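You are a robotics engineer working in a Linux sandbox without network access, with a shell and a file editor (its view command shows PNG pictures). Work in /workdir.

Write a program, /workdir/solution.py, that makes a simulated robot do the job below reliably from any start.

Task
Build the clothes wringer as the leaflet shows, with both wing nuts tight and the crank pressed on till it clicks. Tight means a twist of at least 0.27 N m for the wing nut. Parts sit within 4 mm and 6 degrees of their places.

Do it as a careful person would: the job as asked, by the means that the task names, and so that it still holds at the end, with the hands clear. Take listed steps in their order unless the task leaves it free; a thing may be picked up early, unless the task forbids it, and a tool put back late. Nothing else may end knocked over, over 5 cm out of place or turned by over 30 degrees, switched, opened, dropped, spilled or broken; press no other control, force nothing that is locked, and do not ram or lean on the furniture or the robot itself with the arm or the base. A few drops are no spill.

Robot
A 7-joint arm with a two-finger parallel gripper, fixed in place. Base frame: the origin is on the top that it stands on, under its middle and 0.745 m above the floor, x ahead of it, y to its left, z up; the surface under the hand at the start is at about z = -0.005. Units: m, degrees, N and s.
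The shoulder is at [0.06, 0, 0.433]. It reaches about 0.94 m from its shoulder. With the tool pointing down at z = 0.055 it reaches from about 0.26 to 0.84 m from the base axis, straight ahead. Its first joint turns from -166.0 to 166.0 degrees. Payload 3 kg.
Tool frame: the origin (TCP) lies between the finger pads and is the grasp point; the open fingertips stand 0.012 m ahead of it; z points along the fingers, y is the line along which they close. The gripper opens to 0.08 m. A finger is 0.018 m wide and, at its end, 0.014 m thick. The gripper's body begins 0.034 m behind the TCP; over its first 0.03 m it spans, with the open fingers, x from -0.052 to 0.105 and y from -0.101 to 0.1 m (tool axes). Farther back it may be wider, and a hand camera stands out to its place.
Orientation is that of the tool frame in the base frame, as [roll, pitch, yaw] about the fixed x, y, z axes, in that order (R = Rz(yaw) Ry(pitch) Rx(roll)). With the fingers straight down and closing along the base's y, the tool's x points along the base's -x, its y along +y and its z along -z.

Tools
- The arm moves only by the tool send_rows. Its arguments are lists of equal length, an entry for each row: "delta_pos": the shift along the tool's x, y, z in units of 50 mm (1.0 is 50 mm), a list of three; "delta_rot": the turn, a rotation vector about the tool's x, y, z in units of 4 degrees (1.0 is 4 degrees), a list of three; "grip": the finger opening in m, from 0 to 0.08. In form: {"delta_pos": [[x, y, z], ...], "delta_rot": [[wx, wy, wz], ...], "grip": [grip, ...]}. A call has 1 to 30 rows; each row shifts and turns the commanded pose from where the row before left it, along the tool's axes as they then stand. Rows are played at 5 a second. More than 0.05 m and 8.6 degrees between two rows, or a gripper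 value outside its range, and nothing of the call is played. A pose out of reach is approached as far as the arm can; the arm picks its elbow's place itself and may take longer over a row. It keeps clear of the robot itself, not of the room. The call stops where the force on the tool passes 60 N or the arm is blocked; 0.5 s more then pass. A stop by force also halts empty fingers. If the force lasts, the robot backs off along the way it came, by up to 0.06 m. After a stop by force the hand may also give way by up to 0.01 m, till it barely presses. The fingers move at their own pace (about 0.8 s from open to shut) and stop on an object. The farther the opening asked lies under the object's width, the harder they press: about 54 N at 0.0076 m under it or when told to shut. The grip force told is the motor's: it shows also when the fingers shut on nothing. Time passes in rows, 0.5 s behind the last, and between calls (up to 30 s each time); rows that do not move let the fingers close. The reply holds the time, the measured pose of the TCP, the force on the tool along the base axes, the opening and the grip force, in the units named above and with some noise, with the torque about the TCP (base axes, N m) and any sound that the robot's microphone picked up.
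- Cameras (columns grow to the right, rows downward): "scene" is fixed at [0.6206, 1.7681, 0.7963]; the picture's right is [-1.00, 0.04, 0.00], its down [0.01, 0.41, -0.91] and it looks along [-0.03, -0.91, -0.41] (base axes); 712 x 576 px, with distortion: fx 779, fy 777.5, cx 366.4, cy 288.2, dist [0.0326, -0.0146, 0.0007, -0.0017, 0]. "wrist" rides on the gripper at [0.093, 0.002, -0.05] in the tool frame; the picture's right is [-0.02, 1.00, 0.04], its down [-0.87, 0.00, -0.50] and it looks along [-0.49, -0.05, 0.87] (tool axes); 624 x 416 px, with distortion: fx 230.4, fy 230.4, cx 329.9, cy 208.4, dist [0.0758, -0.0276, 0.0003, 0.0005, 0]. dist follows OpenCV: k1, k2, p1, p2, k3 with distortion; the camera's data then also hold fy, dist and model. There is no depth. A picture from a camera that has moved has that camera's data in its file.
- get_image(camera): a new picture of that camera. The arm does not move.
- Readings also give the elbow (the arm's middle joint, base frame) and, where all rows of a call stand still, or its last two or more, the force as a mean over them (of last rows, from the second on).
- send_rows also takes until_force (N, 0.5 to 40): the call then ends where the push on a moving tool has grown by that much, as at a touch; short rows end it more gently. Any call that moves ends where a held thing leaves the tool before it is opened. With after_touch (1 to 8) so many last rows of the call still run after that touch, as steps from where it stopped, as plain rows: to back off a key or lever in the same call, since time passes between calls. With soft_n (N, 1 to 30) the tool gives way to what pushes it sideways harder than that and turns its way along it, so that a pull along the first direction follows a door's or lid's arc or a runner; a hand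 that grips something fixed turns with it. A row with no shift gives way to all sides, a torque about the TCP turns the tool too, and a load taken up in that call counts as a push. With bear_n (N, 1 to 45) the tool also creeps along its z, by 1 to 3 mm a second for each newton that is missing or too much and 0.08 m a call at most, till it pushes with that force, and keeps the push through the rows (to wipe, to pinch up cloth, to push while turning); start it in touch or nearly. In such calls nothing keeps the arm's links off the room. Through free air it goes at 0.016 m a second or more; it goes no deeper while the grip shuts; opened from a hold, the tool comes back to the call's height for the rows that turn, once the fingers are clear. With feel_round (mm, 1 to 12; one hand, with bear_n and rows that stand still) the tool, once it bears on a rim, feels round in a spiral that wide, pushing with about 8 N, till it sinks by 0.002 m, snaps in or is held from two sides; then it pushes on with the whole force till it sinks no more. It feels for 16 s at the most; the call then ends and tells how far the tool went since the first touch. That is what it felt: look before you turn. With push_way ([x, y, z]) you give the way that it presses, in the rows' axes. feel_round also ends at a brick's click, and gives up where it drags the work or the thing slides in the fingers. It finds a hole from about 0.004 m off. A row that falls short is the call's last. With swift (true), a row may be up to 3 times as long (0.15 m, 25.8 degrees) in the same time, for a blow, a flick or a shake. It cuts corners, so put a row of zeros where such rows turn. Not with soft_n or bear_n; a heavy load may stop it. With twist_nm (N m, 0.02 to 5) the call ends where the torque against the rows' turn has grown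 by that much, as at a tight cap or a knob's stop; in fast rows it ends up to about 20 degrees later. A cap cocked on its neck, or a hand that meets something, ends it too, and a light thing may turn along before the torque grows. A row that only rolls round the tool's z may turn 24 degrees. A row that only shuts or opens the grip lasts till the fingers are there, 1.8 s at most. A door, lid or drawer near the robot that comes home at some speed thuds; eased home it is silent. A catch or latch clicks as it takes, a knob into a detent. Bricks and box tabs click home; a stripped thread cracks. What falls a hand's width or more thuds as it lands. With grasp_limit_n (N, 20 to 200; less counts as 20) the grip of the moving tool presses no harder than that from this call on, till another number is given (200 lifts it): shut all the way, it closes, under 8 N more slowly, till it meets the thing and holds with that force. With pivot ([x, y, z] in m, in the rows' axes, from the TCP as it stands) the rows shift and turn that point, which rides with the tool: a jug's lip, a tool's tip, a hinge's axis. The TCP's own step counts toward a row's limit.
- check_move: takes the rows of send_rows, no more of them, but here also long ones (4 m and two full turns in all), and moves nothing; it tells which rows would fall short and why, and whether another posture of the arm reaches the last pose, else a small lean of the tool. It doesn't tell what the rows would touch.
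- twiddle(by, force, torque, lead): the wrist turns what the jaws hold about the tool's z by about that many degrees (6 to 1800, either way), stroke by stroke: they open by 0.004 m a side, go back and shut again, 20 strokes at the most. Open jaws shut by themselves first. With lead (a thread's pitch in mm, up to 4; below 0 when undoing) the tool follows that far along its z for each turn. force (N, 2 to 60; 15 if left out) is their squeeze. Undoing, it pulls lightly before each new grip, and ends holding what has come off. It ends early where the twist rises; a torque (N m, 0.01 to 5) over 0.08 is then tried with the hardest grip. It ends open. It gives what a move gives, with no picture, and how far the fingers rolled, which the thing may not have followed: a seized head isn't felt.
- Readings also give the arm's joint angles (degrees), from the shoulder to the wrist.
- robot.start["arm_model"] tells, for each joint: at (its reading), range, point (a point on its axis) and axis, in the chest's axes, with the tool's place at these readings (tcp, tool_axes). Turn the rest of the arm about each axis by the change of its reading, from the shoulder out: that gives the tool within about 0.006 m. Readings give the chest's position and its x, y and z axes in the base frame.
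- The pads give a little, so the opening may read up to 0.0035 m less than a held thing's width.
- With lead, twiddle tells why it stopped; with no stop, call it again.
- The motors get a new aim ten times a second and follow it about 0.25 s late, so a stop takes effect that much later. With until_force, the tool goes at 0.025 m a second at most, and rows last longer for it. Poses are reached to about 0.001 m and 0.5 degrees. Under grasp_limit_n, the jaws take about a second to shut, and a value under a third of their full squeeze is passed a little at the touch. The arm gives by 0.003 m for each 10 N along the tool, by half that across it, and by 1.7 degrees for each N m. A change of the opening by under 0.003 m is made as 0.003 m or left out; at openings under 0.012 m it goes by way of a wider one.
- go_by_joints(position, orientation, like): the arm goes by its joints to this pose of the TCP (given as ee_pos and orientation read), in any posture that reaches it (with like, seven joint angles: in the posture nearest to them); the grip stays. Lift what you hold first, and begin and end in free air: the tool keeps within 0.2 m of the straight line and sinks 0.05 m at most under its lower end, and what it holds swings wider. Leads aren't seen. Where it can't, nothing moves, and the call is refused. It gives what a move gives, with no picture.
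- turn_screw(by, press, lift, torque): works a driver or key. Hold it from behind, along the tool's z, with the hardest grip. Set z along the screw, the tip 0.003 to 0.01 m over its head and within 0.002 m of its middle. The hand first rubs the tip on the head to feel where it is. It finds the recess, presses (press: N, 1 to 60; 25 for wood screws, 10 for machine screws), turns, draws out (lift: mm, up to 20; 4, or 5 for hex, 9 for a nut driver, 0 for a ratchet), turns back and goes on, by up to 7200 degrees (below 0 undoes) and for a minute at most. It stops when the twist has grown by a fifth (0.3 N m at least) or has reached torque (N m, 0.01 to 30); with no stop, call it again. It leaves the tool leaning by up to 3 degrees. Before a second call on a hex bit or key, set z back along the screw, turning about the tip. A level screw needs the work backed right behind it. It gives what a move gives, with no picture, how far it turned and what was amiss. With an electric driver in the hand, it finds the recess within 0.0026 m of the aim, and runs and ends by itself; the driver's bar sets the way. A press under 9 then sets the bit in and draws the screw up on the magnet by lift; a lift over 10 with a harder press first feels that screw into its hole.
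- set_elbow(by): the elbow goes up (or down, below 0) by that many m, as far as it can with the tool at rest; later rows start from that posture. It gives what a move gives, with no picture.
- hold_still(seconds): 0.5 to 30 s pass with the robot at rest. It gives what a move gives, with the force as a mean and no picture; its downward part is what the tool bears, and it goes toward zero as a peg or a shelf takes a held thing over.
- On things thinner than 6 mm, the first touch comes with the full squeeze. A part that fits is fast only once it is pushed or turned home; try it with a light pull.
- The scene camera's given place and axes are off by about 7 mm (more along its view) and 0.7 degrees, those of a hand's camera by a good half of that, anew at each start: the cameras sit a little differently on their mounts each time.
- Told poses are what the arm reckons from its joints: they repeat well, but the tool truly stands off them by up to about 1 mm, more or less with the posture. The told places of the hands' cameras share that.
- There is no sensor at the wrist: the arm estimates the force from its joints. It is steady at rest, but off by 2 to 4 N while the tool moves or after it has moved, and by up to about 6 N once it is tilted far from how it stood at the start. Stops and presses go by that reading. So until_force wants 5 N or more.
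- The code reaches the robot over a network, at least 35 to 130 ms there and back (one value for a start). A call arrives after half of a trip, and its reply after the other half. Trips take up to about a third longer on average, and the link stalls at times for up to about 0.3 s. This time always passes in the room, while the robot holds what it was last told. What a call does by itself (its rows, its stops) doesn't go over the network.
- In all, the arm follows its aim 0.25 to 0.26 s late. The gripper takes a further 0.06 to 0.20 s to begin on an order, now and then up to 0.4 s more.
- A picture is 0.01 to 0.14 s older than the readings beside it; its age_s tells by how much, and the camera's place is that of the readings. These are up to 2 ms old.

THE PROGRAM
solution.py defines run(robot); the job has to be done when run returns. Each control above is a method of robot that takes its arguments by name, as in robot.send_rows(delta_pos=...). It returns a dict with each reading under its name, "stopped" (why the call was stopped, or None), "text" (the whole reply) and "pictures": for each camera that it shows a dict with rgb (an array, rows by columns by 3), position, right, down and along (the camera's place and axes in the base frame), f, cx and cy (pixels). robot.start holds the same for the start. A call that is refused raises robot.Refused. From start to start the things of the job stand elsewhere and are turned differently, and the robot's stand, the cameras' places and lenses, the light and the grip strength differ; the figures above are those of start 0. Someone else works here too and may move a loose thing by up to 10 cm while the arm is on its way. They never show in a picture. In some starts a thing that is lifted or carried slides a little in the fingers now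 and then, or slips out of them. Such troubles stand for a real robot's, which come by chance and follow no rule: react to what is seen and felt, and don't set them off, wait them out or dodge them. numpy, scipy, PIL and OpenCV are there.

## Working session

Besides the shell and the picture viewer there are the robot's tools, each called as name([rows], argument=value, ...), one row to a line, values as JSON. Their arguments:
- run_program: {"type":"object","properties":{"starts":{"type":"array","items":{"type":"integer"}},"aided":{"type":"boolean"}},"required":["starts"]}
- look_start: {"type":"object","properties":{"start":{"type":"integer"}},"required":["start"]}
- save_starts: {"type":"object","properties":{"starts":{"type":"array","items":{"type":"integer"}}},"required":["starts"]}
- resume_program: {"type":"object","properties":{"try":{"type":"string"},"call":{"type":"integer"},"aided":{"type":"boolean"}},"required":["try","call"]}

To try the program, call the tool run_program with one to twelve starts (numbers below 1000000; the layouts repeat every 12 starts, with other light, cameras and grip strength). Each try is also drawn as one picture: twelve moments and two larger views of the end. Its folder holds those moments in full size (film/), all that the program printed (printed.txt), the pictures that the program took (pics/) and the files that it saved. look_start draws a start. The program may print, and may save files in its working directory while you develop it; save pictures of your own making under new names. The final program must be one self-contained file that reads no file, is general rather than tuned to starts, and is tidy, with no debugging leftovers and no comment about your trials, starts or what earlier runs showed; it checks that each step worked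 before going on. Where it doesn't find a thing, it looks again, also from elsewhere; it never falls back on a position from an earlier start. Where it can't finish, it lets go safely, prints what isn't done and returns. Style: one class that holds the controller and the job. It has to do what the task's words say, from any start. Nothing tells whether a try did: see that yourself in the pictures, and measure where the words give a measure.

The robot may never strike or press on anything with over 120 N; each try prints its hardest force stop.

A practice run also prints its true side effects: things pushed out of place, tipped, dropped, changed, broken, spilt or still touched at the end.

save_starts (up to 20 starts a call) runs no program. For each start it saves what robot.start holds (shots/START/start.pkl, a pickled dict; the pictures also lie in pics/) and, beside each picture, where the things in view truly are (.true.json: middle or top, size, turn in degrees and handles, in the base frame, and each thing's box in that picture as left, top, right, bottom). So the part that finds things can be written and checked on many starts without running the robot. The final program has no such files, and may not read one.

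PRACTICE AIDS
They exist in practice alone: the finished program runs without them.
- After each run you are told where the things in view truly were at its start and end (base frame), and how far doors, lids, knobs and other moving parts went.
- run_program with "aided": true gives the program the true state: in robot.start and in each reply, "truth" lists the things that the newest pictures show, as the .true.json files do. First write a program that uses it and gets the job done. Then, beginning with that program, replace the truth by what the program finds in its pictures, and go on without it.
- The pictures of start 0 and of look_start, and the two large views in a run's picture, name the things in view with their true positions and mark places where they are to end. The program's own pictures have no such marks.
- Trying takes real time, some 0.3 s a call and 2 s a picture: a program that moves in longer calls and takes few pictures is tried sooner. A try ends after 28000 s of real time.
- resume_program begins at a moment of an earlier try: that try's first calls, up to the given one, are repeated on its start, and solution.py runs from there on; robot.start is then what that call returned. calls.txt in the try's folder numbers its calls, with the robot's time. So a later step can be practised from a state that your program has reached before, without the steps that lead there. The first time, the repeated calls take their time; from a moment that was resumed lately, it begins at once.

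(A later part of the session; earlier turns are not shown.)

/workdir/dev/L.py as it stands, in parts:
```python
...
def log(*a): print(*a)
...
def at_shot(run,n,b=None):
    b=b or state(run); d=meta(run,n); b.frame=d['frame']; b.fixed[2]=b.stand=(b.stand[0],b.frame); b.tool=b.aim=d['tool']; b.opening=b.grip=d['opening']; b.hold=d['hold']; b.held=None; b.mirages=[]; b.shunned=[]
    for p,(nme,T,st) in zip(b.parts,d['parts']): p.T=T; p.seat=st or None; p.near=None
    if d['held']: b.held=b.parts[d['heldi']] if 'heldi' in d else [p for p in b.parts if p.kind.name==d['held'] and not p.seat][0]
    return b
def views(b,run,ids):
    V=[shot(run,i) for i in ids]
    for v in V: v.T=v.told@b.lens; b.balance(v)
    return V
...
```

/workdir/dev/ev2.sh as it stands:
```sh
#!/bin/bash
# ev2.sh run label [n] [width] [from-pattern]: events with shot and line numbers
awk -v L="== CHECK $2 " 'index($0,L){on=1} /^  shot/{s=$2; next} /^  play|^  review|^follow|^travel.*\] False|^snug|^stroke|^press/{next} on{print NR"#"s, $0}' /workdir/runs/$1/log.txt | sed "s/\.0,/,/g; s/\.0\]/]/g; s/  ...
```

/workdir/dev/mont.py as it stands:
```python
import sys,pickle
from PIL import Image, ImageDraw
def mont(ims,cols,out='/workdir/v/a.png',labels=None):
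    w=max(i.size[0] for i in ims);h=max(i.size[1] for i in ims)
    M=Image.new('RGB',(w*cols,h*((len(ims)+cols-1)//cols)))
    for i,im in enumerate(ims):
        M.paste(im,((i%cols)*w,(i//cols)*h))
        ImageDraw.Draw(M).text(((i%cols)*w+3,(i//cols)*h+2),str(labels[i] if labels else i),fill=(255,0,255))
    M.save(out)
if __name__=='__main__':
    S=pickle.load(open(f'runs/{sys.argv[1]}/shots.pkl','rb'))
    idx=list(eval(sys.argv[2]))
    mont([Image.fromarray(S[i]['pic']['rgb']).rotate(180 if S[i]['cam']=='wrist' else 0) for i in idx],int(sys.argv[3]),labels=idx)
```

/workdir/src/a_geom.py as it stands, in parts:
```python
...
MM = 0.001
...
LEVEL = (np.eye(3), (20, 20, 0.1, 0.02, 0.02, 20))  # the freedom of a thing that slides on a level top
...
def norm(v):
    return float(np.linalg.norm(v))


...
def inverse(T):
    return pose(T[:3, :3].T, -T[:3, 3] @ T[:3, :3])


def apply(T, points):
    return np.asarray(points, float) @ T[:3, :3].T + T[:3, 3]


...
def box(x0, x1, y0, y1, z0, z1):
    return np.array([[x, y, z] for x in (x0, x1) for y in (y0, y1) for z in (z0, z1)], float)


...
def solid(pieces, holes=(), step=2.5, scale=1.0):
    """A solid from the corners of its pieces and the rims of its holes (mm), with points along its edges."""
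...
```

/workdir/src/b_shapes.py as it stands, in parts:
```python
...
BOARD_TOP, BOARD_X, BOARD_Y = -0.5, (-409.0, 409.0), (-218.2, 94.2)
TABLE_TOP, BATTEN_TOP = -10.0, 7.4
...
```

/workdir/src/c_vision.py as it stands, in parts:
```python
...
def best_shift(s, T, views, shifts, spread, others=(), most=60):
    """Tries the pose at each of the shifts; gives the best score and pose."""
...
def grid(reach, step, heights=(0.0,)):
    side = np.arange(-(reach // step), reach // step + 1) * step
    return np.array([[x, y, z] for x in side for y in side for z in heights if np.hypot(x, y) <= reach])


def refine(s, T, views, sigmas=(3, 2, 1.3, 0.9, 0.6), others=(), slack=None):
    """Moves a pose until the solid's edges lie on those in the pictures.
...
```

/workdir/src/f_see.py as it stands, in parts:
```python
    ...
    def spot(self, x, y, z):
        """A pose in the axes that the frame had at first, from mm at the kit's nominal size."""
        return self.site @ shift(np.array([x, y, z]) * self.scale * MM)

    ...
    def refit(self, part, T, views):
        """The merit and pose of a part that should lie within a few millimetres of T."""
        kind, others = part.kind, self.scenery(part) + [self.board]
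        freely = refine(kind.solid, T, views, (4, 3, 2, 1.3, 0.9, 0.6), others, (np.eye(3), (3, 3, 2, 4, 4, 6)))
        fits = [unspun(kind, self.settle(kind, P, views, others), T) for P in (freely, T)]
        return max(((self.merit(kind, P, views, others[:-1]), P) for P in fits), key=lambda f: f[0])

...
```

View /workdir/v/a.png

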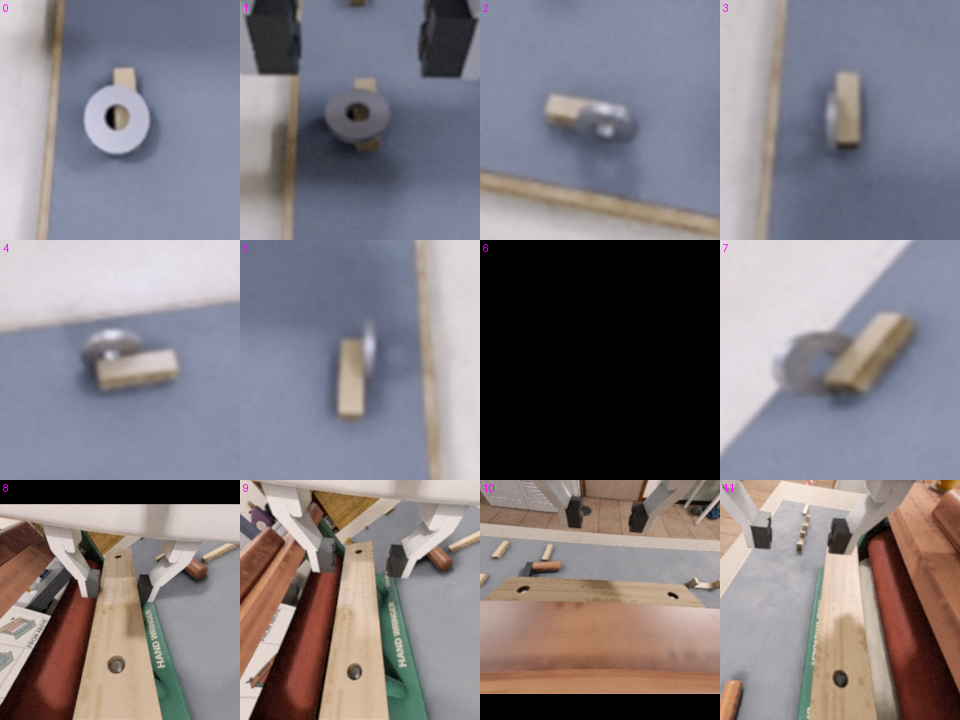

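```bash
cd /workdir && for d in runs/0{22,23,24,25,30,31}_start*; do [ -f $d/log.txt ] && awk -v D=${d#runs/0} '/== CHECK 14/{on=1} /== CHECK 15/{on=0} on&&/^left/{printf "%s left %s/%s t%s; ", D, $2,$4,$NF} on&&/NOT SEATED/{printf "NOTSEATED "}' $d/log.txt; done | sed 's/_start/:/g' | fold -w 200; echo; echo NOT SEATED:; for d in runs/0{2,3}*_start*; do grep -B1 "NOT SEATED" $d/log.txt 2>/dev/null | grep ^seen | cut -c1-75 | sed "s/^/${d#runs/} /"; done; grep -n "60 N" runs/031_start36/log.txt | cut -c1-260; grep -n "def rests_shape" -A22 src/b_shapes.py
```

```text
23:2 left 3.2/6.7 t22; 23:2 left 3.3/6.7 t22; 23:2 left 5.2/6.7 t22; 23:2 left 3.0/6.7 t22; 23:2 left 3.1/6.7 t22; 23:2 left 2.8/6.7 t21; 23:2 left 2.9/6.7 t21; 23:2 left -0.0/0.0 t1; 23:2 left 2.8/6.
7 t22; 23:2 left 2.8/6.7 t22; 23:2 left 2.7/6.7 t22; 23:2 left 2.7/6.7 t21; 23:2 left 2.5/6.7 t21; 23:2 left 2.5/6.7 t21; 23:2 left 2.5/6.7 t21; 23:2 left 5.9/6.7 t21; 23:2 left 5.7/6.7 t21; 23:2 left
 2.4/6.7 t21; 23:2 left 2.9/6.7 t21; 23:2 left 7.3/6.7 t21; 23:2 left 3.0/6.7 t21; 23:2 left 3.0/6.7 t21; 23:2 left 3.0/6.7 t21; 23:2 left 3.0/6.7 t21; 23:2 left 2.8/6.7 t21; 23:2 left 2.9/6.7 t21; 23
:2 left 2.9/6.7 t21; 23:2 left 6.3/6.7 t21; 23:2 left 6.3/6.7 t21; 23:2 left 6.8/6.7 t21; 23:2 left 2.7/6.7 t21; 23:2 left 2.6/6.7 t20; 23:2 left 9.8/6.7 t19; 23:2 left 9.9/6.7 t19; 23:2 left 9.4/6.7 
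t19; 23:2 left 8.9/6.7 t19; 23:2 left 7.8/6.7 t19; 23:2 left 0.6/0.0 t3; 23:2 left 4.7/6.7 t38; 23:2 left 5.2/6.7 t38; 23:2 left 4.6/6.7 t38; 23:2 left 4.5/6.7 t38; 23:2 left 4.4/6.7 t38; 23:2 left 4.
8/6.7 t38; 23:2 left 4.7/6.7 t39; 23:2 left 5.5/6.7 t39; 23:2 left 4.8/6.7 t38; 23:2 left 4.9/6.7 t38; 23:2 left 4.2/6.7 t38; 23:2 left 4.2/6.7 t38; 23:2 left 9.8/6.7 t38; 23:2 left 4.1/6.7 t38; 23:2 
left 9.3/6.7 t38; 23:2 left 10.0/6.7 t38; 23:2 left 7.5/6.7 t38; 23:2 left -1.1/0.0 t0; 23:2 left 4.3/6.7 t38; 23:2 left 4.5/6.7 t38; 23:2 left 4.4/6.7 t38; 23:2 left 4.3/6.7 t38; 23:2 left 4.4/6.7 t3
8; 23:2 left 10.6/6.7 t38; 23:2 left 4.3/6.7 t38; 23:2 left 5.0/6.7 t38; 23:2 left 5.0/6.7 t38; 23:2 left 5.2/6.7 t38; 23:2 left 4.5/6.7 t38; 23:2 left 4.2/6.7 t38; 23:2 left 10.8/6.7 t38; 23:2 left 3
.9/6.7 t37; 23:2 left 3.9/6.7 t38; 23:2 left 7.1/6.7 t37; 23:2 left 4.5/6.7 t38; 23:2 left -0.7/0.0 t0; 23:2 left 4.6/6.7 t40; 23:2 left 5.0/6.7 t40; 23:2 left 4.6/6.7 t40; 23:2 left 4.4/6.7 t40; 23:2
 left 4.4/6.7 t40; 23:2 left 4.5/6.7 t40; 23:2 left 4.8/6.7 t40; 23:2 left 4.9/6.7 t40; 23:2 left 4.9/6.7 t40; 23:2 left 4.8/6.7 t40; 23:2 left 4.9/6.7 t40; 23:2 left 4.2/6.7 t40; 23:2 left 10.2/6.7 t
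40; 23:2 left 9.2/6.7 t40; 23:2 left 9.7/6.7 t40; 23:2 left 6.4/6.7 t40; 23:2 left 4.4/6.7 t40; 23:2 left 3.5/6.7 t24; 23:2 left 5.2/6.7 t24; 23:2 left 5.8/6.7 t24; 23:2 left 3.5/6.7 t24; 23:2 left 3.
5/6.7 t23; 23:2 left 3.4/6.7 t24; 23:2 left 3.4/6.7 t24; 23:2 left 6.1/6.7 t24; 23:2 left 6.2/6.7 t24; 23:2 left 6.2/6.7 t24; 23:2 left 7.3/6.7 t24; 23:2 left 3.3/6.7 t24; 23:2 left 3.4/6.7 t24; 23:2 
left 3.1/6.7 t24; 23:2 left 10.7/6.7 t24; 23:2 left 7.9/6.7 t24; 23:2 left 6.7/6.7 t24; 23:2 left 4.5/6.7 t40; 23:2 left 5.0/6.7 t41; 23:2 left 4.9/6.7 t40; 23:2 left 4.5/6.7 t40; 23:2 left 4.3/6.7 t4
0; 23:2 left 4.4/6.7 t40; 23:2 left 4.6/6.7 t40; 23:2 left 4.5/6.7 t40; 23:2 left 4.7/6.7 t40; 23:2 left 4.7/6.7 t40; 23:2 left 6.6/6.7 t40; 23:2 left 4.0/6.7 t40; 23:2 left 10.2/6.7 t40; 23:2 left 4.
3/6.7 t40; 23:2 left 4.3/6.7 t40; 23:2 left 4.9/6.7 t40; 23:2 left 4.9/6.7 t40; 23:2 left 4.4/6.7 t40; 23:2 left 4.4/6.7 t39; 23:2 left 4.5/6.7 t39; 23:2 left 4.3/6.7 t40; 23:2 left 4.9/6.7 t40; 23:2 
left 5.0/6.7 t40; 23:2 left 4.6/6.7 t40; 23:2 left 4.7/6.7 t40; 23:2 left 7.2/6.7 t40; 23:2 left 9.5/6.7 t39; 23:2 left 11.3/6.7 t40; 23:2 left 3.9/6.7 t39; 23:2 left 4.4/6.7 t39; 23:2 left 4.6/6.7 t3
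9; 23:2 left -0.7/0.0 t1; 23:2 left 3.0/6.7 t22; 23:2 left 7.3/6.7 t22; 23:2 left 3.1/6.7 t22; 23:2 left 2.7/6.7 t22; 23:2 left 3.0/6.7 t22; 23:2 left 10.1/6.7 t22; 23:2 left 3.0/6.7 t22; 23:2 left 7.
3/6.7 t22; 23:2 left 6.1/6.7 t22; 23:2 left 5.0/6.7 t22; 23:2 left 2.7/6.7 t22; 23:2 left 2.6/6.7 t22; 23:2 left 9.6/6.7 t22; 23:2 left 9.5/6.7 t22; 23:2 left 9.6/6.7 t22; 23:2 left 8.5/6.7 t22; 23:2 
left 8.2/6.7 t22; 23:2 left -0.9/0.0 t0; 23:2 left 4.6/6.7 t38; 23:2 left 4.5/6.7 t38; 23:2 left 4.7/6.7 t38; 23:2 left 4.4/6.7 t38; 23:2 left 9.7/6.7 t38; 23:2 left 4.3/6.7 t38; 23:2 left 5.4/6.7 t38
; 23:2 left 4.9/6.7 t38; 23:2 left 5.3/6.7 t38; 23:2 left 4.8/6.7 t38; 23:2 left 4.4/6.7 t38; 23:2 left 4.4/6.7 t38; 23:2 left 9.7/6.7 t38; 23:2 left 12.2/6.7 t38; 23:2 left 11.0/6.7 t38; 23:2 left 9.
0/6.7 t38; 23:2 left 8.9/6.7 t38; 23:2 left -0.3/0.0 t1; 23:2 left 4.4/6.7 t40; 23:2 left 4.5/6.7 t40; 23:2 left 4.4/6.7 t40; 23:2 left 4.4/6.7 t40; 23:2 left 4.6/6.7 t40; 23:2 left 4.7/6.7 t40; 23:2 
left 9.9/6.7 t40; 23:2 left 4.7/6.7 t40; 23:2 left 4.6/6.7 t40; 23:2 left 4.5/6.7 t40; 23:2 left 4.3/6.7 t40; 23:2 left 4.2/6.7 t40; 23:2 left 4.4/6.7 t40; 23:2 left 4.5/6.7 t40; 23:2 left 5.0/6.7 t40
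; 23:2 left 4.5/6.7 t40; 23:2 left 4.6/6.7 t40; 23:2 left 12.0/6.7 t40; 23:2 left 4.2/6.7 t40; 23:2 left 4.8/6.7 t40; 23:2 left 4.9/6.7 t40; 23:2 left 4.7/6.7 t40; 23:2 left 4.0/6.7 t40; 23:2 left 4.2
/6.7 t40; 23:2 left 10.0/6.7 t40; 23:2 left 11.7/6.7 t40; 23:2 left 4.0/6.7 t40; 23:2 left 8.0/6.7 t40; 23:2 left 4.4/6.7 t40; 23:2 left 4.2/6.7 t36; 23:2 left 4.5/6.7 t36; 23:2 left 5.0/6.7 t36; 23:2
 left 4.5/6.7 t36; 23:2 left 4.6/6.7 t36; 23:2 left 4.4/6.7 t36; 23:2 left 4.3/6.7 t36; 23:2 left 5.3/6.7 t36; 23:2 left 5.4/6.7 t36; 23:2 left 5.3/6.7 t36; 23:2 left 7.7/6.7 t36; 23:2 left 8.9/6.7 t3
6; 23:2 left 4.3/6.7 t36; 23:2 left 9.7/6.7 t36; 23:2 left 10.5/6.7 t36; 23:2 left 4.4/6.7 t36; 23:2 left 5.1/6.7 t36; 23:2 left -0.3/0.0 t0; 23:2 left 4.5/6.7 t38; 23:2 left 5.0/6.7 t38; 23:2 left 5.
2/6.7 t38; 23:2 left 5.0/6.7 t38; 23:2 left 4.6/6.7 t38; 23:2 left 4.5/6.7 t38; 23:2 left 5.2/6.7 t38; 23:2 left 5.3/6.7 t38; 23:2 left 5.2/6.7 t38; 23:2 left 5.3/6.7 t38; 23:2 left 4.9/6.7 t38; 23:2 
left 4.3/6.7 t38; 23:2 left 4.4/6.7 t38; 23:2 left 10.5/6.7 t38; 23:2 left 4.3/6.7 t38; 23:2 left 4.0/6.7 t38; 23:2 left 5.0/6.7 t38; 23:2 left -0.4/0.0 t0; 23:2 left 4.8/6.7 t36; 23:2 left 5.0/6.7 t3
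6; 23:2 left 4.8/6.7 t36; 23:2 left 4.8/6.7 t36; 23:2 left 4.7/6.7 t36; 23:2 left 4.8/6.7 t36; 23:2 left 9.0/6.7 t36; 23:2 left 7.8/6.7 t36; 23:2 left 5.6/6.7 t36; 23:2 left 5.6/6.7 t36; 23:2 left 4.6
/6.7 t37; 23:2 left 4.7/6.7 t36; 23:2 left 11.2/6.7 t36; 23:2 left 11.8/6.7 t36; 23:2 left 5.8/6.7 t35; 23:2 left 10.5/6.7 t36; 23:2 left 8.0/6.7 t36; 23:2 left 0.5/0.0 t0; 23:2 left 4.6/6.7 t38; 23:2
 left 5.0/6.7 t38; 23:2 left 4.9/6.7 t38; 23:2 left 4.6/6.7 t38; 23:2 left 4.7/6.7 t38; 23:2 left 4.5/6.7 t38; 23:2 left 4.4/6.7 t38; 23:2 left 5.2/6.7 t38; 23:2 left 5.0/6.7 t38; 23:2 left 5.1/6.7 t3
8; 23:2 left 4.5/6.7 t38; 23:2 left 8.5/6.7 t38; 23:2 left 11.6/6.7 t38; 23:2 left 4.0/6.7 t38; 23:2 left 8.9/6.7 t37; 23:2 left 7.7/6.7 t37; 23:2 left 7.8/6.7 t38; 23:2 left -0.7/0.0 t0; 23:2 left 4.
6/6.7 t38; 23:2 left 4.8/6.7 t38; 23:2 left 4.5/6.7 t38; 23:2 left 4.8/6.7 t38; 23:2 left 4.4/6.7 t38; 23:2 left 4.5/6.7 t38; 23:2 left 4.1/6.7 t38; 23:2 left 5.2/6.7 t38; 23:2 left 5.0/6.7 t38; 23:2 
left 4.9/6.7 t38; 23:2 left 4.6/6.7 t38; 23:2 left 4.2/6.7 t38; 23:2 left 4.2/6.7 t38; 23:2 left 13.0/6.7 t38; 23:2 left 4.1/6.7 t38; 23:2 left 7.4/6.7 t38; 23:2 left 4.7/6.7 t38; 23:2 left -0.6/0.0 t
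0; 23:2 left 4.5/6.7 t37; 23:2 left 4.6/6.7 t38; 23:2 left 5.4/6.7 t38; 23:2 left 4.6/6.7 t38; 23:2 left 4.5/6.7 t38; 23:2 left 4.3/6.7 t38; 23:2 left 5.3/6.7 t38; 23:2 left 5.1/6.7 t38; 23:2 left 5.1
/6.7 t38; 23:2 left 4.9/6.7 t38; 23:2 left 5.1/6.7 t38; 23:2 left 4.2/6.7 t38; 23:2 left 4.1/6.7 t37; 23:2 left 4.3/6.7 t37; 23:2 left 4.2/6.7 t38; 23:2 left 8.0/6.7 t38; 23:2 left 6.4/6.7 t38; 23:2 l
eft -0.4/0.0 t0; 23:2 left 4.5/6.7 t38; 23:2 left 4.6/6.7 t38; 23:2 left 4.5/6.7 t38; 23:2 left 4.5/6.7 t38; 23:2 left 10.8/6.7 t38; 23:2 left 11.1/6.7 t38; 23:2 left 4.5/6.7 t37; 23:2 left 5.0/6.7 t3
8; 23:2 left 5.1/6.7 t38; 23:2 left 4.9/6.7 t38; 23:2 left 4.4/6.7 t38; 23:2 left 8.1/6.7 t38; 23:2 left 12.3/6.7 t38; 23:2 left 11.9/6.7 t38; 23:2 left 10.7/6.7 t37; 23:2 left 9.5/6.7 t37; 23:2 left 
7.7/6.7 t37; 23:2 left 0.3/0.0 t1; 23:5 left 2.0/6.0 t20; 23:9 left 3.1/7.0 t22; 23:9 left 3.1/7.0 t22; 23:9 left 3.3/7.0 t22; 23:9 left 3.0/7.0 t22; 23:9 left 3.0/7.0 t22; 23:9 left 3.1/7.0 t21; 23:9
 left 3.0/7.0 t21; 23:9 left -0.0/0.0 t0; 23:9 left 3.3/7.0 t22; 23:9 left 3.3/7.0 t22; 23:9 left 3.0/7.0 t22; 23:9 left 3.2/7.0 t22; 23:9 left 3.1/7.0 t22; 23:9 left 3.0/7.0 t21; 23:9 left 2.1/7.0 t2
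2; 23:9 left 3.0/7.0 t22; 23:9 left 5.8/7.0 t22; 23:9 left 5.9/7.0 t22; 23:9 left 6.7/7.0 t22; 23:9 left 6.7/7.0 t22; 23:9 left 2.6/7.0 t21; 23:9 left 9.6/7.0 t22; 23:9 left 2.5/7.0 t21; 23:9 left 2.3
/7.0 t21; 23:9 left 2.1/7.0 t21; 23:9 left -0.5/0.0 t1; 23:9 left 2.8/7.0 t22; 23:9 left 3.0/7.0 t21; 23:9 left 3.0/7.0 t22; 23:9 left 2.9/7.0 t21; 23:9 left 2.9/7.0 t21; 23:9 left 2.8/7.0 t21; 23:9 l
eft 2.7/7.0 t21; 23:9 left 6.4/7.0 t21; 23:9 left 6.0/7.0 t21; 23:9 left 6.3/7.0 t21; 23:9 left 2.6/7.0 t21; 23:9 left 2.6/7.0 t21; 23:9 left 2.4/7.0 t20; 23:9 left 2.4/7.0 t20; 23:9 left 4.3/7.0 t20;
 23:9 left 2.3/7.0 t20; 23:9 left 1.9/7.0 t19; 24:1 left 1.6/5.6 t20; 24:10 left 2.1/6.1 t20; 24:6 left 3.6/7.1 t21; 25:24 left 2.8/6.5 t22; 25:25 left 1.6/5.6 t20; 25:26 left 2.9/6.8 t22; 25:27 left 
3.1/6.8 t22; 25:28 left 4.2/7.6 t24; 25:29 left 2.2/6.0 t20; 25:30 left 2.8/7.1 t21; 25:31 left 2.0/5.5 t20; 25:33 left 3.0/7.0 t22; 30:24 left 2.6/6.5 t22; 30:32 left 2.0/6.0 t20; 30:33 left 3.0/7.0 
t22; 30:34 left 1.6/6.2 t20; 30:35 left 2.4/6.1 t19; 31:36 left 2.7/6.5 t22; 31:37 left 1.6/5.6 t20; 31:38 left 3.1/6.7 t22; 31:39 left 3.1/6.8 t25; NOTSEATED 31:40 left 3.9/7.6 t24; 31:41 left 2.1/6.
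0 t22; 31:42 left 3.1/7.1 t22; 31:44 left 1.7/6.0 t19; 31:45 left 3.2/7.0 t22; 31:47 left 2.0/6.1 t19; 
NOT SEATED:
031_start39 seen shelf 3 [0.22, 0.73, 0.38] [ 0.3  0.2 24.4] 26.0 merit 0.53 seat TRUE[
545:  play 2 {'grasp_limit_n': 200} at [-422.6  -98.5   27.6] err [ 3.2 -1.5 11.5] 0.35 [-1.1, 3.1, 4.1] open 0.0168 q [-11.0, 83.0, -11.0, 47.0, 48.0, 42.0, -90.0] stopped in row 2: the force on the tool passed its limit at 60 N (the readings are from after t
27:def rests_shape():
28-    """The battens, chocks and pegs on the kit's board."""
29-    spots = [(-357.7, 9.7, 28.4, 4.9), (-357.7, -133.1, 28.4, 4.9), (109.6, -176.6, 4.7, 20.7), (195.5, -176.6, 4.7, 20.7),
30-             (193.6, -109.8, 5.5, 9.4), (381.4, -95.7, 3.7, 13.3), (381.4, -171.7, 3.7, 13.3)]
31-    chocks = [box(x + a, x + b, y - 6, y + 6, BOARD_TOP, top) for x in (-198.5, -270.1) for y in (-4.8, -119.6)
32-              for a, b, top in ((-26, -21.9, 17.8), (-21.9, 21.9, 3), (21.9, 26, 17.8))]
33-    return (chocks + [box(x - a, x + a, y - b, y + b, BOARD_TOP, BATTEN_TOP) for x, y, a, b in spots]
34-            + [rod(3.7, BOARD_TOP, 10.5, 381.4, y, 12) for y in (54, -19.4)]), []
35-
36-
37-def pan_shape():
38-    walls = [box(-91.3, 91.3, s * 24.3, s * 26.8, 0, 20.8) for s in SIDES]
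39-    ends = [box(s * 88.8, s * 91.3, -24.3, 24.3, 0, 20.8) for s in SIDES]
40-    return walls + ends + [box(-88.8, 88.8, -24.3, 24.3, 0, 2.9)], []
41-
42-
43-def flanges(height):
44-    return [box(t * 8.37, t * 11.8, s * 13.65, s * 19.8, 0, height) for s in SIDES for t in SIDES]
45-
46-
47-def fork_shape():
48-    prongs = [box(-11.8, 11.8, s * 5.42, s * 13.65, 0, 60.3) for s in SIDES]
49-    return prongs + flanges(60.3) + [box(-11.8, 11.8, -5.42, 5.42, 0, 12)], []
```

```bash
cd /workdir && for k in 38 40 45 47; do echo "-- $k"; bash dev/ev2.sh 031_start$k 12 200 150 | grep -B4 -A2 "LOST nut" | grep -v "TAKE F\|LOST\|CHECK\|TIGHT\|seen"; done; echo; bash dev/ev2.sh 031_start45 15 9 150
```

```text
-- 38
560#77 plan nut m2 c18.7 at [230.2 43.2 7.2] up [0.3 -0.9 0. ] l45 h1 > l28 h102 drop 0 w37 G[2.6 -8.7 20.5] 
570#79 inspect nut 0.92 (0.62,0.96,0.0) moved [-0. 0.6 -1.2] 4.7 
576#79 took nut width 37.2 0.0 [0. 0.3 -1.2] 45.6
595#83 SEEK nut 4 [((0.73),([224.8,72.7,-0.4]))]
-- 40
657#74 plan nut m3 c28.1 at [239.6 14.6 7.3] up [0.3 0.9 0. ] l20 h344 > l20 h196 drop 0 w38 G[2.4 8.1 15.9] 
668#76 inspect nut 0.82 (0.59,0.93,0.0) moved [0.2 0.5 0. ] 1.3 
674#76 took nut width 38.3 23.1 [0.3 2.9 6.5] 40.7
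695#80 SEEK nut 4 [((0.57),([235.1,13.8,7.3]))]
-- 45
696#76 plan nut m2 c21.4 at [330.1 -54.2 7.5] up [0.3 -0.9 0. ] l20 h284 > l53 h286 drop 0 w38 G[2.5 -8.3 21. ] 
704#78 inspect nut 0.83 (0.6,0.94,0.0) moved [-0.4 0.4 -0.2] 0.8 
710#78 took nut width 37.6 8.3 [1. -0.1 1.1] 64.6
730#82 SEEK nut 4 [((0.76),([326. ,-63.4,7.5]))]
-- 47
573#82 inspect nut 0.79 (0.37,0.81,0.03) moved [-0.6 -2.4 0. ] 18.3 
574#82 plan nut m2 c18.4 at [331.5 -159. 7. ] up [-0.3 -0.9 -0. ] l20 h22 > l53 h351 drop 0 w36 G[-2.6 -8.5 20.1] 
583#84 inspect nut 0.81 (0.58,0.9,0.0) moved [-0.3 0. -0.1] 0.3 
589#84 took nut width 36.4 8.9 [-0.4 -0.1 0.4] 57.4
610#88 SEEK nut 4 [((0.78),([334.3,-150. ,7. ])),((0.3),([536.4,-263.1,-0.5]))]

1014#98 == CHECK 15 call 628 real 2657 cpu 114 sim 1209.8
1015#98 plan guide m1 c6.4 at [215.8 23. -0.1] up [-0. -0. 1.] l16 h309 > l16 h270 drop 0 w21 G[2.1 0. 21.5] 
1024#100 inspect guide 0.94 (0.72,0.89,0.0) moved [-0.1 0.4 -0.2] 0.0 TRUE[0.2 -0. -0.2]
1029#100 took guide width 21.3 0.0 [0.1 -0.5 -0.2] 47.2
1031#100 LOST guide
1032#100 TAKE FAILED
1047#104 SEEK guide 4 [((1.01),([234.2,-64.3,-0.2]))]
1048#104 plan guide m1 c6.4 at [319. -254.7 -9.5] up [-0. -0. 1.] l16 h41 > l16 h270 drop 0 w21 G[2.1 0. 21.5] 
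1055#106 inspect guide 0.89 (0.66,0.93,0.0) moved [-0.4 -0.2 0.1] 0.0 TRUE[-0.6 0.7 0.1]
```

```bash
cd /workdir && sed -n 538,549p runs/031_start36/log.txt | cut -c1-150; grep "^plan bar" runs/031_start36/log.txt | cut -c1-150; cd dev; cat > e1.py <<'E'
from L import *
import L,re
L.log=lambda *a:0
out=[]
for run in sorted(os.path.basename(d) for p in ('025','031') for d in glob.glob(f'/workdir/runs/{p}_start*')):
    txt=open(f'/workdir/runs/{run}/log.txt').read().splitlines(); s=0; b=None
    for l in txt:
        if l.startswith('  shot'): s=int(l.split()[1])
        if l.startswith('inspect washer'):
            b=at_shot(run,s,b); V=views(b,run,[s-1,s]); p=min([p for p in b.parts if p.kind.name=='washer' and p.T is not None],key=lambda p:norm((p.T-b.tool)[:3,3]))
            T=b.refit(p,p.T,V)[1]; w=apply(inverse(b.site),T[:3,3])/MM/b.scale
            if abs(w[0]-381)>8 or w[2]<5: continue
            y=min((-95.7,-171.7),key=lambda y:abs(y-w[1])); bs=solid([box(-3.7,3.7,-13.3,13.3,BOARD_TOP,BATTEN_TOP)],step=1,scale=b.scale); B=b.spot(381.4,y,0)
            B=best_shift(bs,B,V,grid(.005,.001),1,[(p.kind.solid,T)])[1]; B=refine(bs,B,V,(2,1.3,.9,.6),[(p.kind.solid,T)],LEVEL); c=apply(inverse(b.site),B[:3,3])/MM/b.scale
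            out.append(f'{run[-2:]} w{w[0]-381.4:.1f} b{c[0]-381.4:.1f}')
print(' | '.join(out))
E
timeout 550 python e1.py
```

```text
  play 3  at [-415.3  -97.4   58.3] err [ 0.1  0.2 -0.6] 0.17 [1.1, 2.2, -1.2] open 0.0522 q [-9.0, 75.0, -12.0, 58.0, 50.0, 39.0, -92.0] 
  shot 73 call 292 real 1188 cpu 130 sim 608.1
inspect bar 0.63 (0.47, 0.61, 0.22) moved [-0.3 -0.5  0.9] 0.8 TRUE[0.5 0.2 0.6] tilt 10
  play 2  at [-417.3  -96.8   45.8] err [-0.1  0.1 -1. ] 0.15 [-0.1, 1.8, -1.5] open 0.0522 q [-10.0, 78.0, -12.0, 54.0, 49.0, 41.0, -91.0] 
  play 9 {'until_force': 9} at [-418.8  -97.7   26.1] err [ 0.3  0.3 -0.4] 0.25 [1.2, 2.2, -1.0] open 0.0522 q [-11.0, 82.0, -12.0, 48.0, 48.0, 41.0, 
  play 2 {'until_force': 9} at [-418.4  -97.2   22.3] err [ 0.   0.7 -0.6] 0.38 [0.4, 2.0, -0.4] open 0.0522 q [-11.0, 83.0, -12.0, 48.0, 48.0, 41.0, 
  play 17 {'until_force': 5} at [-419.5  -96.9   16.5] err [0.1 0.1 0.4] 0.48 [2.3, 2.2, 2.2] open 0.0522 q [-11.0, 84.0, -11.0, 46.0, 48.0, 41.0, -90
  play 2 {'grasp_limit_n': 200} at [-422.6  -98.5   27.6] err [ 3.2 -1.5 11.5] 0.35 [-1.1, 3.1, 4.1] open 0.0168 q [-11.0, 83.0, -11.0, 47.0, 48.0, 42
took bar width 39.9 16.8 [2.8 4.2 4. ] 58.9
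  play 6  at [-423.1  -99.8   51.4] err [ 1.3  0.3 -1.2] 0.28 [-0.4, 2.2, -1.6] open 0.0165 q [-11.0, 78.0, -11.0, 52.0, 48.0, 41.0, -91.0] 
travel [-132.7 -181.    42. ] [110, 110] False
  play 26  at [-133.5 -181.    44.3] err [ 1.1  0.3 -2.6] 0.27 [0.9, 0.7, -0.6] open 0.0165 q [-1.0, 68.0, 4.0, 67.0, 23.0, 62.0, -166.0] 
plan bar moves 2 cost 19.0 at [-421.4 -130.    -3.2] up [0.  0.2 1. ] l26 h279 > l28 h28 drop 0 w40 G[-30.9  11.8  23.8] PINCH
plan bar moves 1 cost 5.2 at [-100.  -180.    -0.5] up [0. 0. 1.] l0 h25 > l0 h0 drop 0 w16 G[ 0.   0.  28.5] 
plan bar moves 1 cost 5.2 at [-101.4 -171.2    0.1] up [0. 0. 1.] l1 h25 > l0 h0 drop 0 w16 G[ 0.   0.  28.5] 
24 w-2.5 b0.4 | 24 w3.7 b0.0 | 25 w3.5 b0.5 | 25 w0.6 b0.6 | 26 w4.2 b0.7 | 26 w3.2 b0.6 | 27 w-2.0 b0.2 | 27 w0.1 b0.2 | 28 w1.9 b0.8 | 28 w3.8 b0.8 | 29 w2.7 b0.2 | 29 w-0.5 b1.0 | 30 w0.8 b0.8 | 30 w-2.8 b0.9 | 31 w-1.8 b0.6 | 31 w-2.1 b0.6 | 32 w3.1 b-0.1 | 32 w-0.0 b0.0 | 33 w3.7 b0.6 | 33 w0.4 b0.4 | 36 w-2.2 b0.4 | 36 w4.1 b0.7 | 37 w3.4 b0.6 | 37 w0.5 b0.2 | 38 w3.4 b0.9 | 38 w4.3 b0.8 | 39 w-2.2 b-0.0 | 39 w-0.2 b-0.0 | 40 w3.2 b0.6 | 40 w1.2 b0.3 | 41 w2.8 b0.9 | 41 w-0.6 b0.9 | 42 w0.1 b0.2 | 42 w-3.6 b-0.2 | 44 w0.5 b0.7 | 44 w3.5 b0.4 | 45 w-2.4 b0.9 | 45 w3.9 b0.6 | 46 w2.1 b0.8 | 46 w4.3 b0.9 | 47 w2.5 b0.2 | 47 w-2.2 b0.9
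```

```bash
cd /workdir && f(){ echo "-- $1 $2"; bash dev/ev2.sh 031_start$1 $2 ${3:-14} 135 | awk 'NR>1&&/CHECK/{exit} NR>1' | grep -v "SOUND\|SEEK\|SLID"; }; f 36 8 20; f 38 17 22; f 39 9 12; f 42 9 16; f 42 10 26
```

```text
-- 36 8
359#52 plan spring m1 c6.0 at [398.9 -15.7 -0.5] up [-0. -0. 1.] l8 h358 > l8 h270 drop 0 w15 G[0.6 0. 18. ] 
368#54 inspect spring 0.72 (0.56,0.89,0.26) moved [-0.4 0.1 0. ] 0.0 TRUE[0.3 0.2 0.7]
373#54 took spring width 15.0 14.1 [0.1 0.4 0. ] 59.1
377#54 DROPPED spring 0.0 0.0141
399#58 plan spring m3 c26.3 at [307.4 -91.4 6.6] up [-1. -0. 0.] l0 h327 > l0 h295 drop 0 w15 G[-7. 0. 11.] 
411#60 inspect spring 0.6 (0.45,0.83,0.24) moved [0.5 1. 0. ] 1.1 TRUE[0.9 -0.1 1.4]
416#60 took spring width 15.0 12.9 [0. -0.4 -0.1] 58.8
424#60 plan spring m2 c16.0 at [295.7 -110.6 6.6] up [-1. 0. 0.] l45 h295 > l27 h100 drop 0 w15 G[-8.5 0. 22.5] 
439#62 inspect spring 0.57 (0.44,0.75,0.23) moved [-0.2 0.6 0. ] 0.0 TRUE[1.1 -0.8 1.4]
444#62 took spring width 15.0 12.9 [-0.1 0.2 0.2] 58.6
448#62 DROPPED spring 0.0 0.0129
470#66 plan spring m2 c16.6 at [329.2 -135.3 6.6] up [-1. 0. 0.] l45 h348 > l27 h100 drop 0 w15 G[-8.5 0. 22.5] 
485#68 inspect spring 0.52 (0.38,0.84,0.27) moved [-0. -0.3 0. ] 0.2 TRUE[0.3 1. 1.3]
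490#68 took spring width 15.0 12.9 [0.3 -0.2 0.4] 59.2
497#68 plan spring m1 c5.6 at [300. -120. -0.5] up [0. 0. 1.] l8 h280 > l8 h270 drop 0 w15 G[0.6 0. 18. ] 
509#70 inspect spring 0.71 (0.56,0.81,0.21) moved [0.2 0.7 0. ] 0.0 TRUE[0.6 0.2 0.7]
514#70 took spring width 15.0 13.2 [0.2 -0.1 0.2] 59.4
-- 38 17
1070#118 plan crank m3 c32.5 at [157.8 -213.4 9.4] up [-0.3 1. -0. ] l1 h353 > l16 h27 drop 3 w19 G[1.9 3.8 9.6] 
1077#120 inspect crank 0.68 (0.51,0.86,0.38) moved [0.1 -0.8 1.2] 0.4 TRUE[0.1 1.5 0.7]
1082#120 took crank width 19.1 18.9 [-0.3 0.4 0.3] 60.5
1084#120 DROPPED crank 0.0 0.0189
1098#124 plan crank m3 c32.5 at [151.9 -213.3 9.6] up [-0.3 1. 0. ] l1 h351 > l16 h27 drop 3 w19 G[1.9 3.8 9.6] 
1105#126 inspect crank 0.68 (0.52,0.85,0.38) moved [0.2 -0.2 0.7] 0.9 TRUE[-0.6 0.7 0.6]
1110#126 took crank width 19.1 18.9 [0.5 -0.1 0.7] 60.2
1114#126 DROPPED crank 0.0 0.0189
1128#130 plan crank m2 c19.1 at [139.8 -164. 9.3] up [-0. 1. -0.] l45 h194 > l46 h92 drop 0 w17 G[37.4 5.7 56.2] 
1136#132 inspect crank 0.69 (0.59,0.75,0.37) moved [0.2 -0.1 0.1] 0.0 TRUE[-0. 0.4 1.1]
1141#132 took crank width 16.9 15.7 [0.2 -0.2 0.5] 60.5
1147#133 hold crank 0.3 [0.1 -0.2 -0.1] [0.3 0.1 -0. ] [0.52,0.56] TRUE[-1.2 -0.1 -0.4] TRUE[-1.1 -0.2 -0.4]
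1151#133 plan crank m1 c9.9 at [307.2 -162.9 1.5] up [-0.2 0. 1. ] l12 h177 > l66 h0 drop 0 w20 G[-1.2 0. 14.9] 
1159#135 inspect crank 0.73 (0.57,0.74,0.11) moved [-0. 0.1 0.3] 2.0 TRUE[0.2 -0.5 0.2]
1164#135 took crank width 19.6 19.2 [0.2 0.3 0.1] 60.1
1171#136 hold crank 0.5 [0.1 -0.2 -0.3] [0.1 0.4 -0.4] [0.45,0.45] TRUE[-0.9 0. -0.1] TRUE[-0.8 0.1 -0.1]
1176#136 left 0.7 of 19.2 [0. 0. 0.] TRUE[-0.8 0.1 -0.1]
1185#137 seen crank 1 [0.41,0.41,0.42] [-0.8 1.1 -0.1] 1.3 merit 0.55 seat TRUE[0.2 -1.2 -0.3]
-- 39 9
356#51 plan bar m2 c18.7 at [-414.7 -143. 1.3] up [0. 0.3 1. ] l26 h279 > l28 h16 drop 0 w40 G[-31.3 11.9 23.9] PINCH
363#53 inspect bar 0.66 (0.37,0.83,0.38) moved [0.4 -1.1 -1.2] 1.0 TRUE[0.9 -0.5 -0.4]
369#53 took bar width 40.3 18.5 [-1.5 5.1 0.9] 35.9
373#53 DROPPED bar 0.0 0.0185
387#57 plan bar m1 c6.3 at [-368.5 -144. 6. ] up [-0.1 0. 1. ] l11 h288 > l16 h0 drop 0 w16 G[-1.8 0. 28.5] 
394#59 inspect bar 0.65 (0.46,0.86,0.2) moved [-1.1 -0.8 0.7] 0.2 TRUE[1.3 0.5 -0.4]
399#59 took bar width 16.4 17.1 [0.1 -0.2 0.8] 35.7
405#60 hold bar 0.5 [-0. -0. -0.2] [0.5 0. -0.1] [0.43,0.43] TRUE[-0.9 -0.2 -0.6] TRUE[-0.9 -0.1 -0.4]
409#60 left -0.2 of 28.2 [0. 0. 0.] TRUE[-0. 0.1 -0.4]
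411#61 hold bar 0.9 [0. -0.1 -0.2] [0.6 0.2 -0.1] [0.43,0.44] TRUE[-0.2 0. -0.6] TRUE[-0.2 0.1 -0.4]
-- 42 9
381#55 plan bar m2 c15.5 at [-402.7 -22.1 5.3] up [0.1 0.2 1. ] l5 h288 > l0 h3 drop 0 w18 G[0. 1.6 31.4] 
389#57 inspect bar 0.75 (0.52,0.71,0.03) moved [0.1 0.6 1. ] 1.1 TRUE[0.9 -1.5 0.2]
394#57 took bar width 17.6 17.4 [0.6 0. 0.8] 56.8
400#58 hold bar 4.2 [0.3 0.2 -0.1] [-0.5 1.4 1. ] [0.3,0.3] TRUE[1.8 -1.2 0.4] TRUE[1.8 -1. 0.4]
402#58 REPLAN True True False
407#59 hold bar 0.9 [0.1 0.3 0. ] [-0.5 0.2 -0.1] [0.34,0.35] TRUE[1.6 -0.5 0.8] TRUE[1.6 -0.3 0.7]
411#59 plan bar m1 c5.2 at [-82. -184.5 -0.5] up [0. 0. 1.] l0 h3 > l0 h360 drop 0 w17 G[0. 0. 29.] 
419#61 inspect bar 0.83 (0.64,0.78,0.01) moved [-1.3 -1. 0.3] 1.3 TRUE[1. 0.5 0.3]
424#61 took bar width 16.6 17.0 [-0.2 0.1 0.4] 57.4
428#61 DROPPED bar 0.0 0.017
443#65 plan bar m1 c5.2 at [-81. -182.3 -0.3] up [0. -0. 1.] l1 h5 > l0 h360 drop 0 w17 G[0. 0. 29.] 
451#67 inspect bar 0.84 (0.64,0.78,0.0) moved [-0.5 0.2 -0. ] 0.7 TRUE[0.4 -0. 0.3]
456#67 took bar width 16.6 17.0 [0.5 0.3 0.4] 56.8
-- 42 10
475#70 plan washer m1 c6.6 at [391. -175.7 7.3] up [-0. 0. 1.] l8 h262 > l8 h240 drop 7 w22 G[1.1 0. 9.5] 
485#72 inspect washer 0.67 (0.61,0.47,0.25) moved [0.2 0.2 -0.1] 0.0 TRUE[0.6 -0.5 0. ]
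490#72 took washer width 21.7 20.2 [0. -0.3 -0.2] 27.7
496#73 hold washer 2.4 [-1.7 -0. 1.4] [-0. -1.1 -0. ] [0.44,0.51] TRUE[-0.1 -1.1 0.8] TRUE[-0.9 -2.4 -0.8]
498#73 REPLAN True True True
503#74 hold washer 0.1 [-0. -0. -0.] [-0. -0.1 -0. ] [0.58,0.58] TRUE[-1.8 -0.4 -1.1] TRUE[-1.8 -0.4 -1.1]
508#74 left 10.8 of 11.9 [0. 0. 0.] TRUE[-1.7 -0.7 -1.2]
510#75 hold washer 0.1 [-0. -0. -0.] [-0. -0.3 -0. ] [0.55,0.57] TRUE[-2. -0.7 -1.4] TRUE[-2. -0.7 -1.4]
515#75 left 10.8 of 11.9 [-1. -0.7 0. ] TRUE[-1.8 -1. -1.2]
520#75 left 10.8 of 11.9 [0.1 -1.2 -0. ] TRUE[-2.2 -0.3 -1.2]
525#75 left 10.4 of 11.9 [1.1 -0.5 -0. ] TRUE[-2. -1.2 -1.6]
530#75 left 10.4 of 11.9 [1. 0.7 -0. ] TRUE[-1.9 -0.5 -1.6]
535#75 left 10.3 of 11.9 [-0.1 1.2 0. ] TRUE[-2.1 -0.3 -1.7]
540#75 left 10.0 of 11.9 [-1.1 0.5 0. ] TRUE[-2. -0.7 -1. ]
542#75 REPLAN True False False
546#75 DROPPED washer 0.0 0.0202
561#79 plan washer m1 c6.8 at [387.6 -102.1 7.3] up [0. -0. 1.] l8 h94 > l8 h60 drop 7 w22 G[-1.1 0. 9.5] 
572#81 inspect washer 0.72 (0.66,0.58,0.33) moved [0.1 -0.4 -0.1] 0.0 TRUE[-0.2 0.1 -0. ]
577#81 took washer width 21.7 19.4 [0.1 0.3 0.3] 27.1
583#82 hold washer 0.1 [-0.1 -0. -0.1] [0. -0. -0.] [0.57,0.6] TRUE[0.8 -0. -0. ] TRUE[0.8 0. 0.1]
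587#82 left 0.3 of 9.9 [0. 0. 0.] TRUE[0.2 -0.2 0.3]
592#83 seen washer 1 [0.5,0.5,0.51] [-0.2 0.1 -0.2] 0.1 merit 0.15 seat TRUE[0.5 -0.3 1. ]
```

```bash
cd /workdir && for d in runs/031_start*; do grep -B1 "^SLID" $d/log.txt | grep ^hold | sed "s/^hold/${d##*start}/; s/  */ /g; s/\[ /[/g; s/TRUE//g; s/ tilt / t/g"; done | cut -c1-150; bash dev/ev2.sh 031_start41 7 14 130 | grep -v "SOUND\|SLID";  bash dev/ev2.sh 031_start47 8 5 130
```

```text
36 fork 5.3 [-3.9 -0.1 2.3] [0.1 -3.8 -0.2] [0.44, 0.62] [0.3 -0.7 2.9] t3 [0.4 1.2 0.5] t3
36 nut 1.7 [-1.2 -0. 1.1] [0. -0.9 0.1] [0.41, 0.48] 
36 crank 2.1 [1.1 0.3 -0.8] [0.9 1.3 0.1] [0.34, 0.44] [0.4 0.5 1.6] t90 [1.5 1. 1. ] t90
36 crank 1.9 [0.9 0.1 -0.4] [-0.2 -1.2 0. ] [0.36, 0.44] [0.8 -1.7 -0.6] t12 [0.3 -1. 0.4] t12
38 fork 8.3 [2.1 0.1 -6.8] [-0.1 11.8 0.1] [0.23, 0.32] [-16.3 0.8 -1.4] t1 [-16.3 0.8 1.3] t1
38 guide 1.9 [-1.4 -0. -1.3] [-0. -1.2 -0. ] [0.21, 0.5, 0.51] [-0.6 0.7 -0.9] t0 [-0.2 -0.8 -0.6] t0
41 nut 1.7 [0.8 0. -1.5] [0.1 -1. -0.2] [0.48, 0.57] 
42 block 1.5 [0.8 -0. 0.3] [-0. -1.6 -0. ] [0.37, 0.51] [1.3 1.3 1.1] t0 [0.4 0.7 0.6] t0
42 bar 4.2 [0.3 0.2 -0.1] [-0.5 1.4 1. ] [0.3, 0.3] [1.8 -1.2 0.4] t5 [1.8 -1. 0.4] t5
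42 washer 2.4 [-1.7 -0. 1.4] [-0. -1.1 -0. ] [0.44, 0.51] [-0.1 -1.1 0.8] t1 [-0.9 -2.4 -0.8] t1
42 washer 1.7 [-1.7 -0. -0.1] [0. 0.1 -0. ] [0.12, 0.49] [-0.8 -0.6 -0.2] t1 [0.3 0.6 0.2] t1
45 bar 16.1 [3.4 0.2 -5.9] [0.1 4.4 -0.4] [0.25, 0.37] [1.4 -0.9 -0.4] t5 [0.2 -1.4 5.9] t5
45 crank 3.6 [2. -0. -1.5] [-0.1 4.1 -0.3] [0.3, 0.36] [-1. -0.2 0. ] t90 [-1.8 -0.1 0.1] t90
47 drive roller 1.6 [-0. -0.2 0.1] [0. -0.5 -0.5] [0.38, 0.38] [0.5 0.5 0.3] t90 [0.6 0.3 0.3] t90
47 crank 2.0 [0.1 0. -1.9] [-0.1 -1.7 -0. ] [0.32, 0.37] [-0.6 0.1 -0.6] t12 [-0.8 -0.6 0.4] t12
293#45 == CHECK 7 call 166 real 847 cpu 94 sim 339.4
294#45 plan spring m1 c6.7 at [478. -37.8 -9.7] up [-0. -0. 1.] l8 h298 > l8 h270 drop 2 w15 G[1.4 0. 23.7] 
304#47 inspect spring 0.35 (0.29,0.34,0.09) moved [-0.6 2. 0. ] 0.0 TRUE[50.4 -3.7 -0.2]
305#47 LOST spring
322#51 SEEK spring 4 [((0.66),([454.5,-123.4,-9.6]))]
323#51 plan spring m1 c6.3 at [454.5 -123.4 -9.6] up [-0. -0. 1.] l0 h214 > l0 h270 drop 0 w15 G[0. 0. 23.8] 
336#53 inspect spring 0.66 (0.48,0.84,0.14) moved [-0.1 0.2 0.1] 0.0 TRUE[0.5 -0.3 -0.2]
341#53 took spring width 14.8 13.6 [0.3 -0.3 0.2] 59.1
349#53 left 0.7 of 9.3 [0. 0. 0.] TRUE[0.3 0.3 0.2]
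354#54 seen spring 1 [0.56,0.56,0.56] [-0.1 -0.1 0.9] 0.1 merit 0.16 seat TRUE[0.1 0.7 -0.5]
355#54 == CHECK 8 call 196 real 924 cpu 105 sim 404.3
356#54 plan spring m1 c5.8 at [430.2 -35.1 -9.6] up [0. 0. 1.] l8 h312 > l8 h270 drop 0 w15 G[0.6 0. 17.7] 
367#56 inspect spring 0.69 (0.52,0.81,0.16) moved [-0.1 -0.4 -0. ] 0.0 TRUE[0.4 0. -0.2]
371#56 TAKE FAILED
376#56 == CHECK 8 call 210 real 954 cpu 98 sim 424.7
377#56 plan spring m1 c5.9 at [419.1 -52.3 -9.8] up [0. -0. 1.] l8 h350 > l8 h270 drop 0 w15 G[0.6 0. 17.8] 
387#58 inspect spring 0.71 (0.56,0.87,0.28) moved [0.1 0.2 0.1] 0.0 TRUE[0.2 0.4 -0.3]
391#58 TAKE FAILED
393#58 plan spring m1 c6.3 at [419.1 -52.5 -9.7] up [-0. -0. 1.] l8 h320 > l8 h270 drop 0 w15 G[1.4 0. 23.7] 
```

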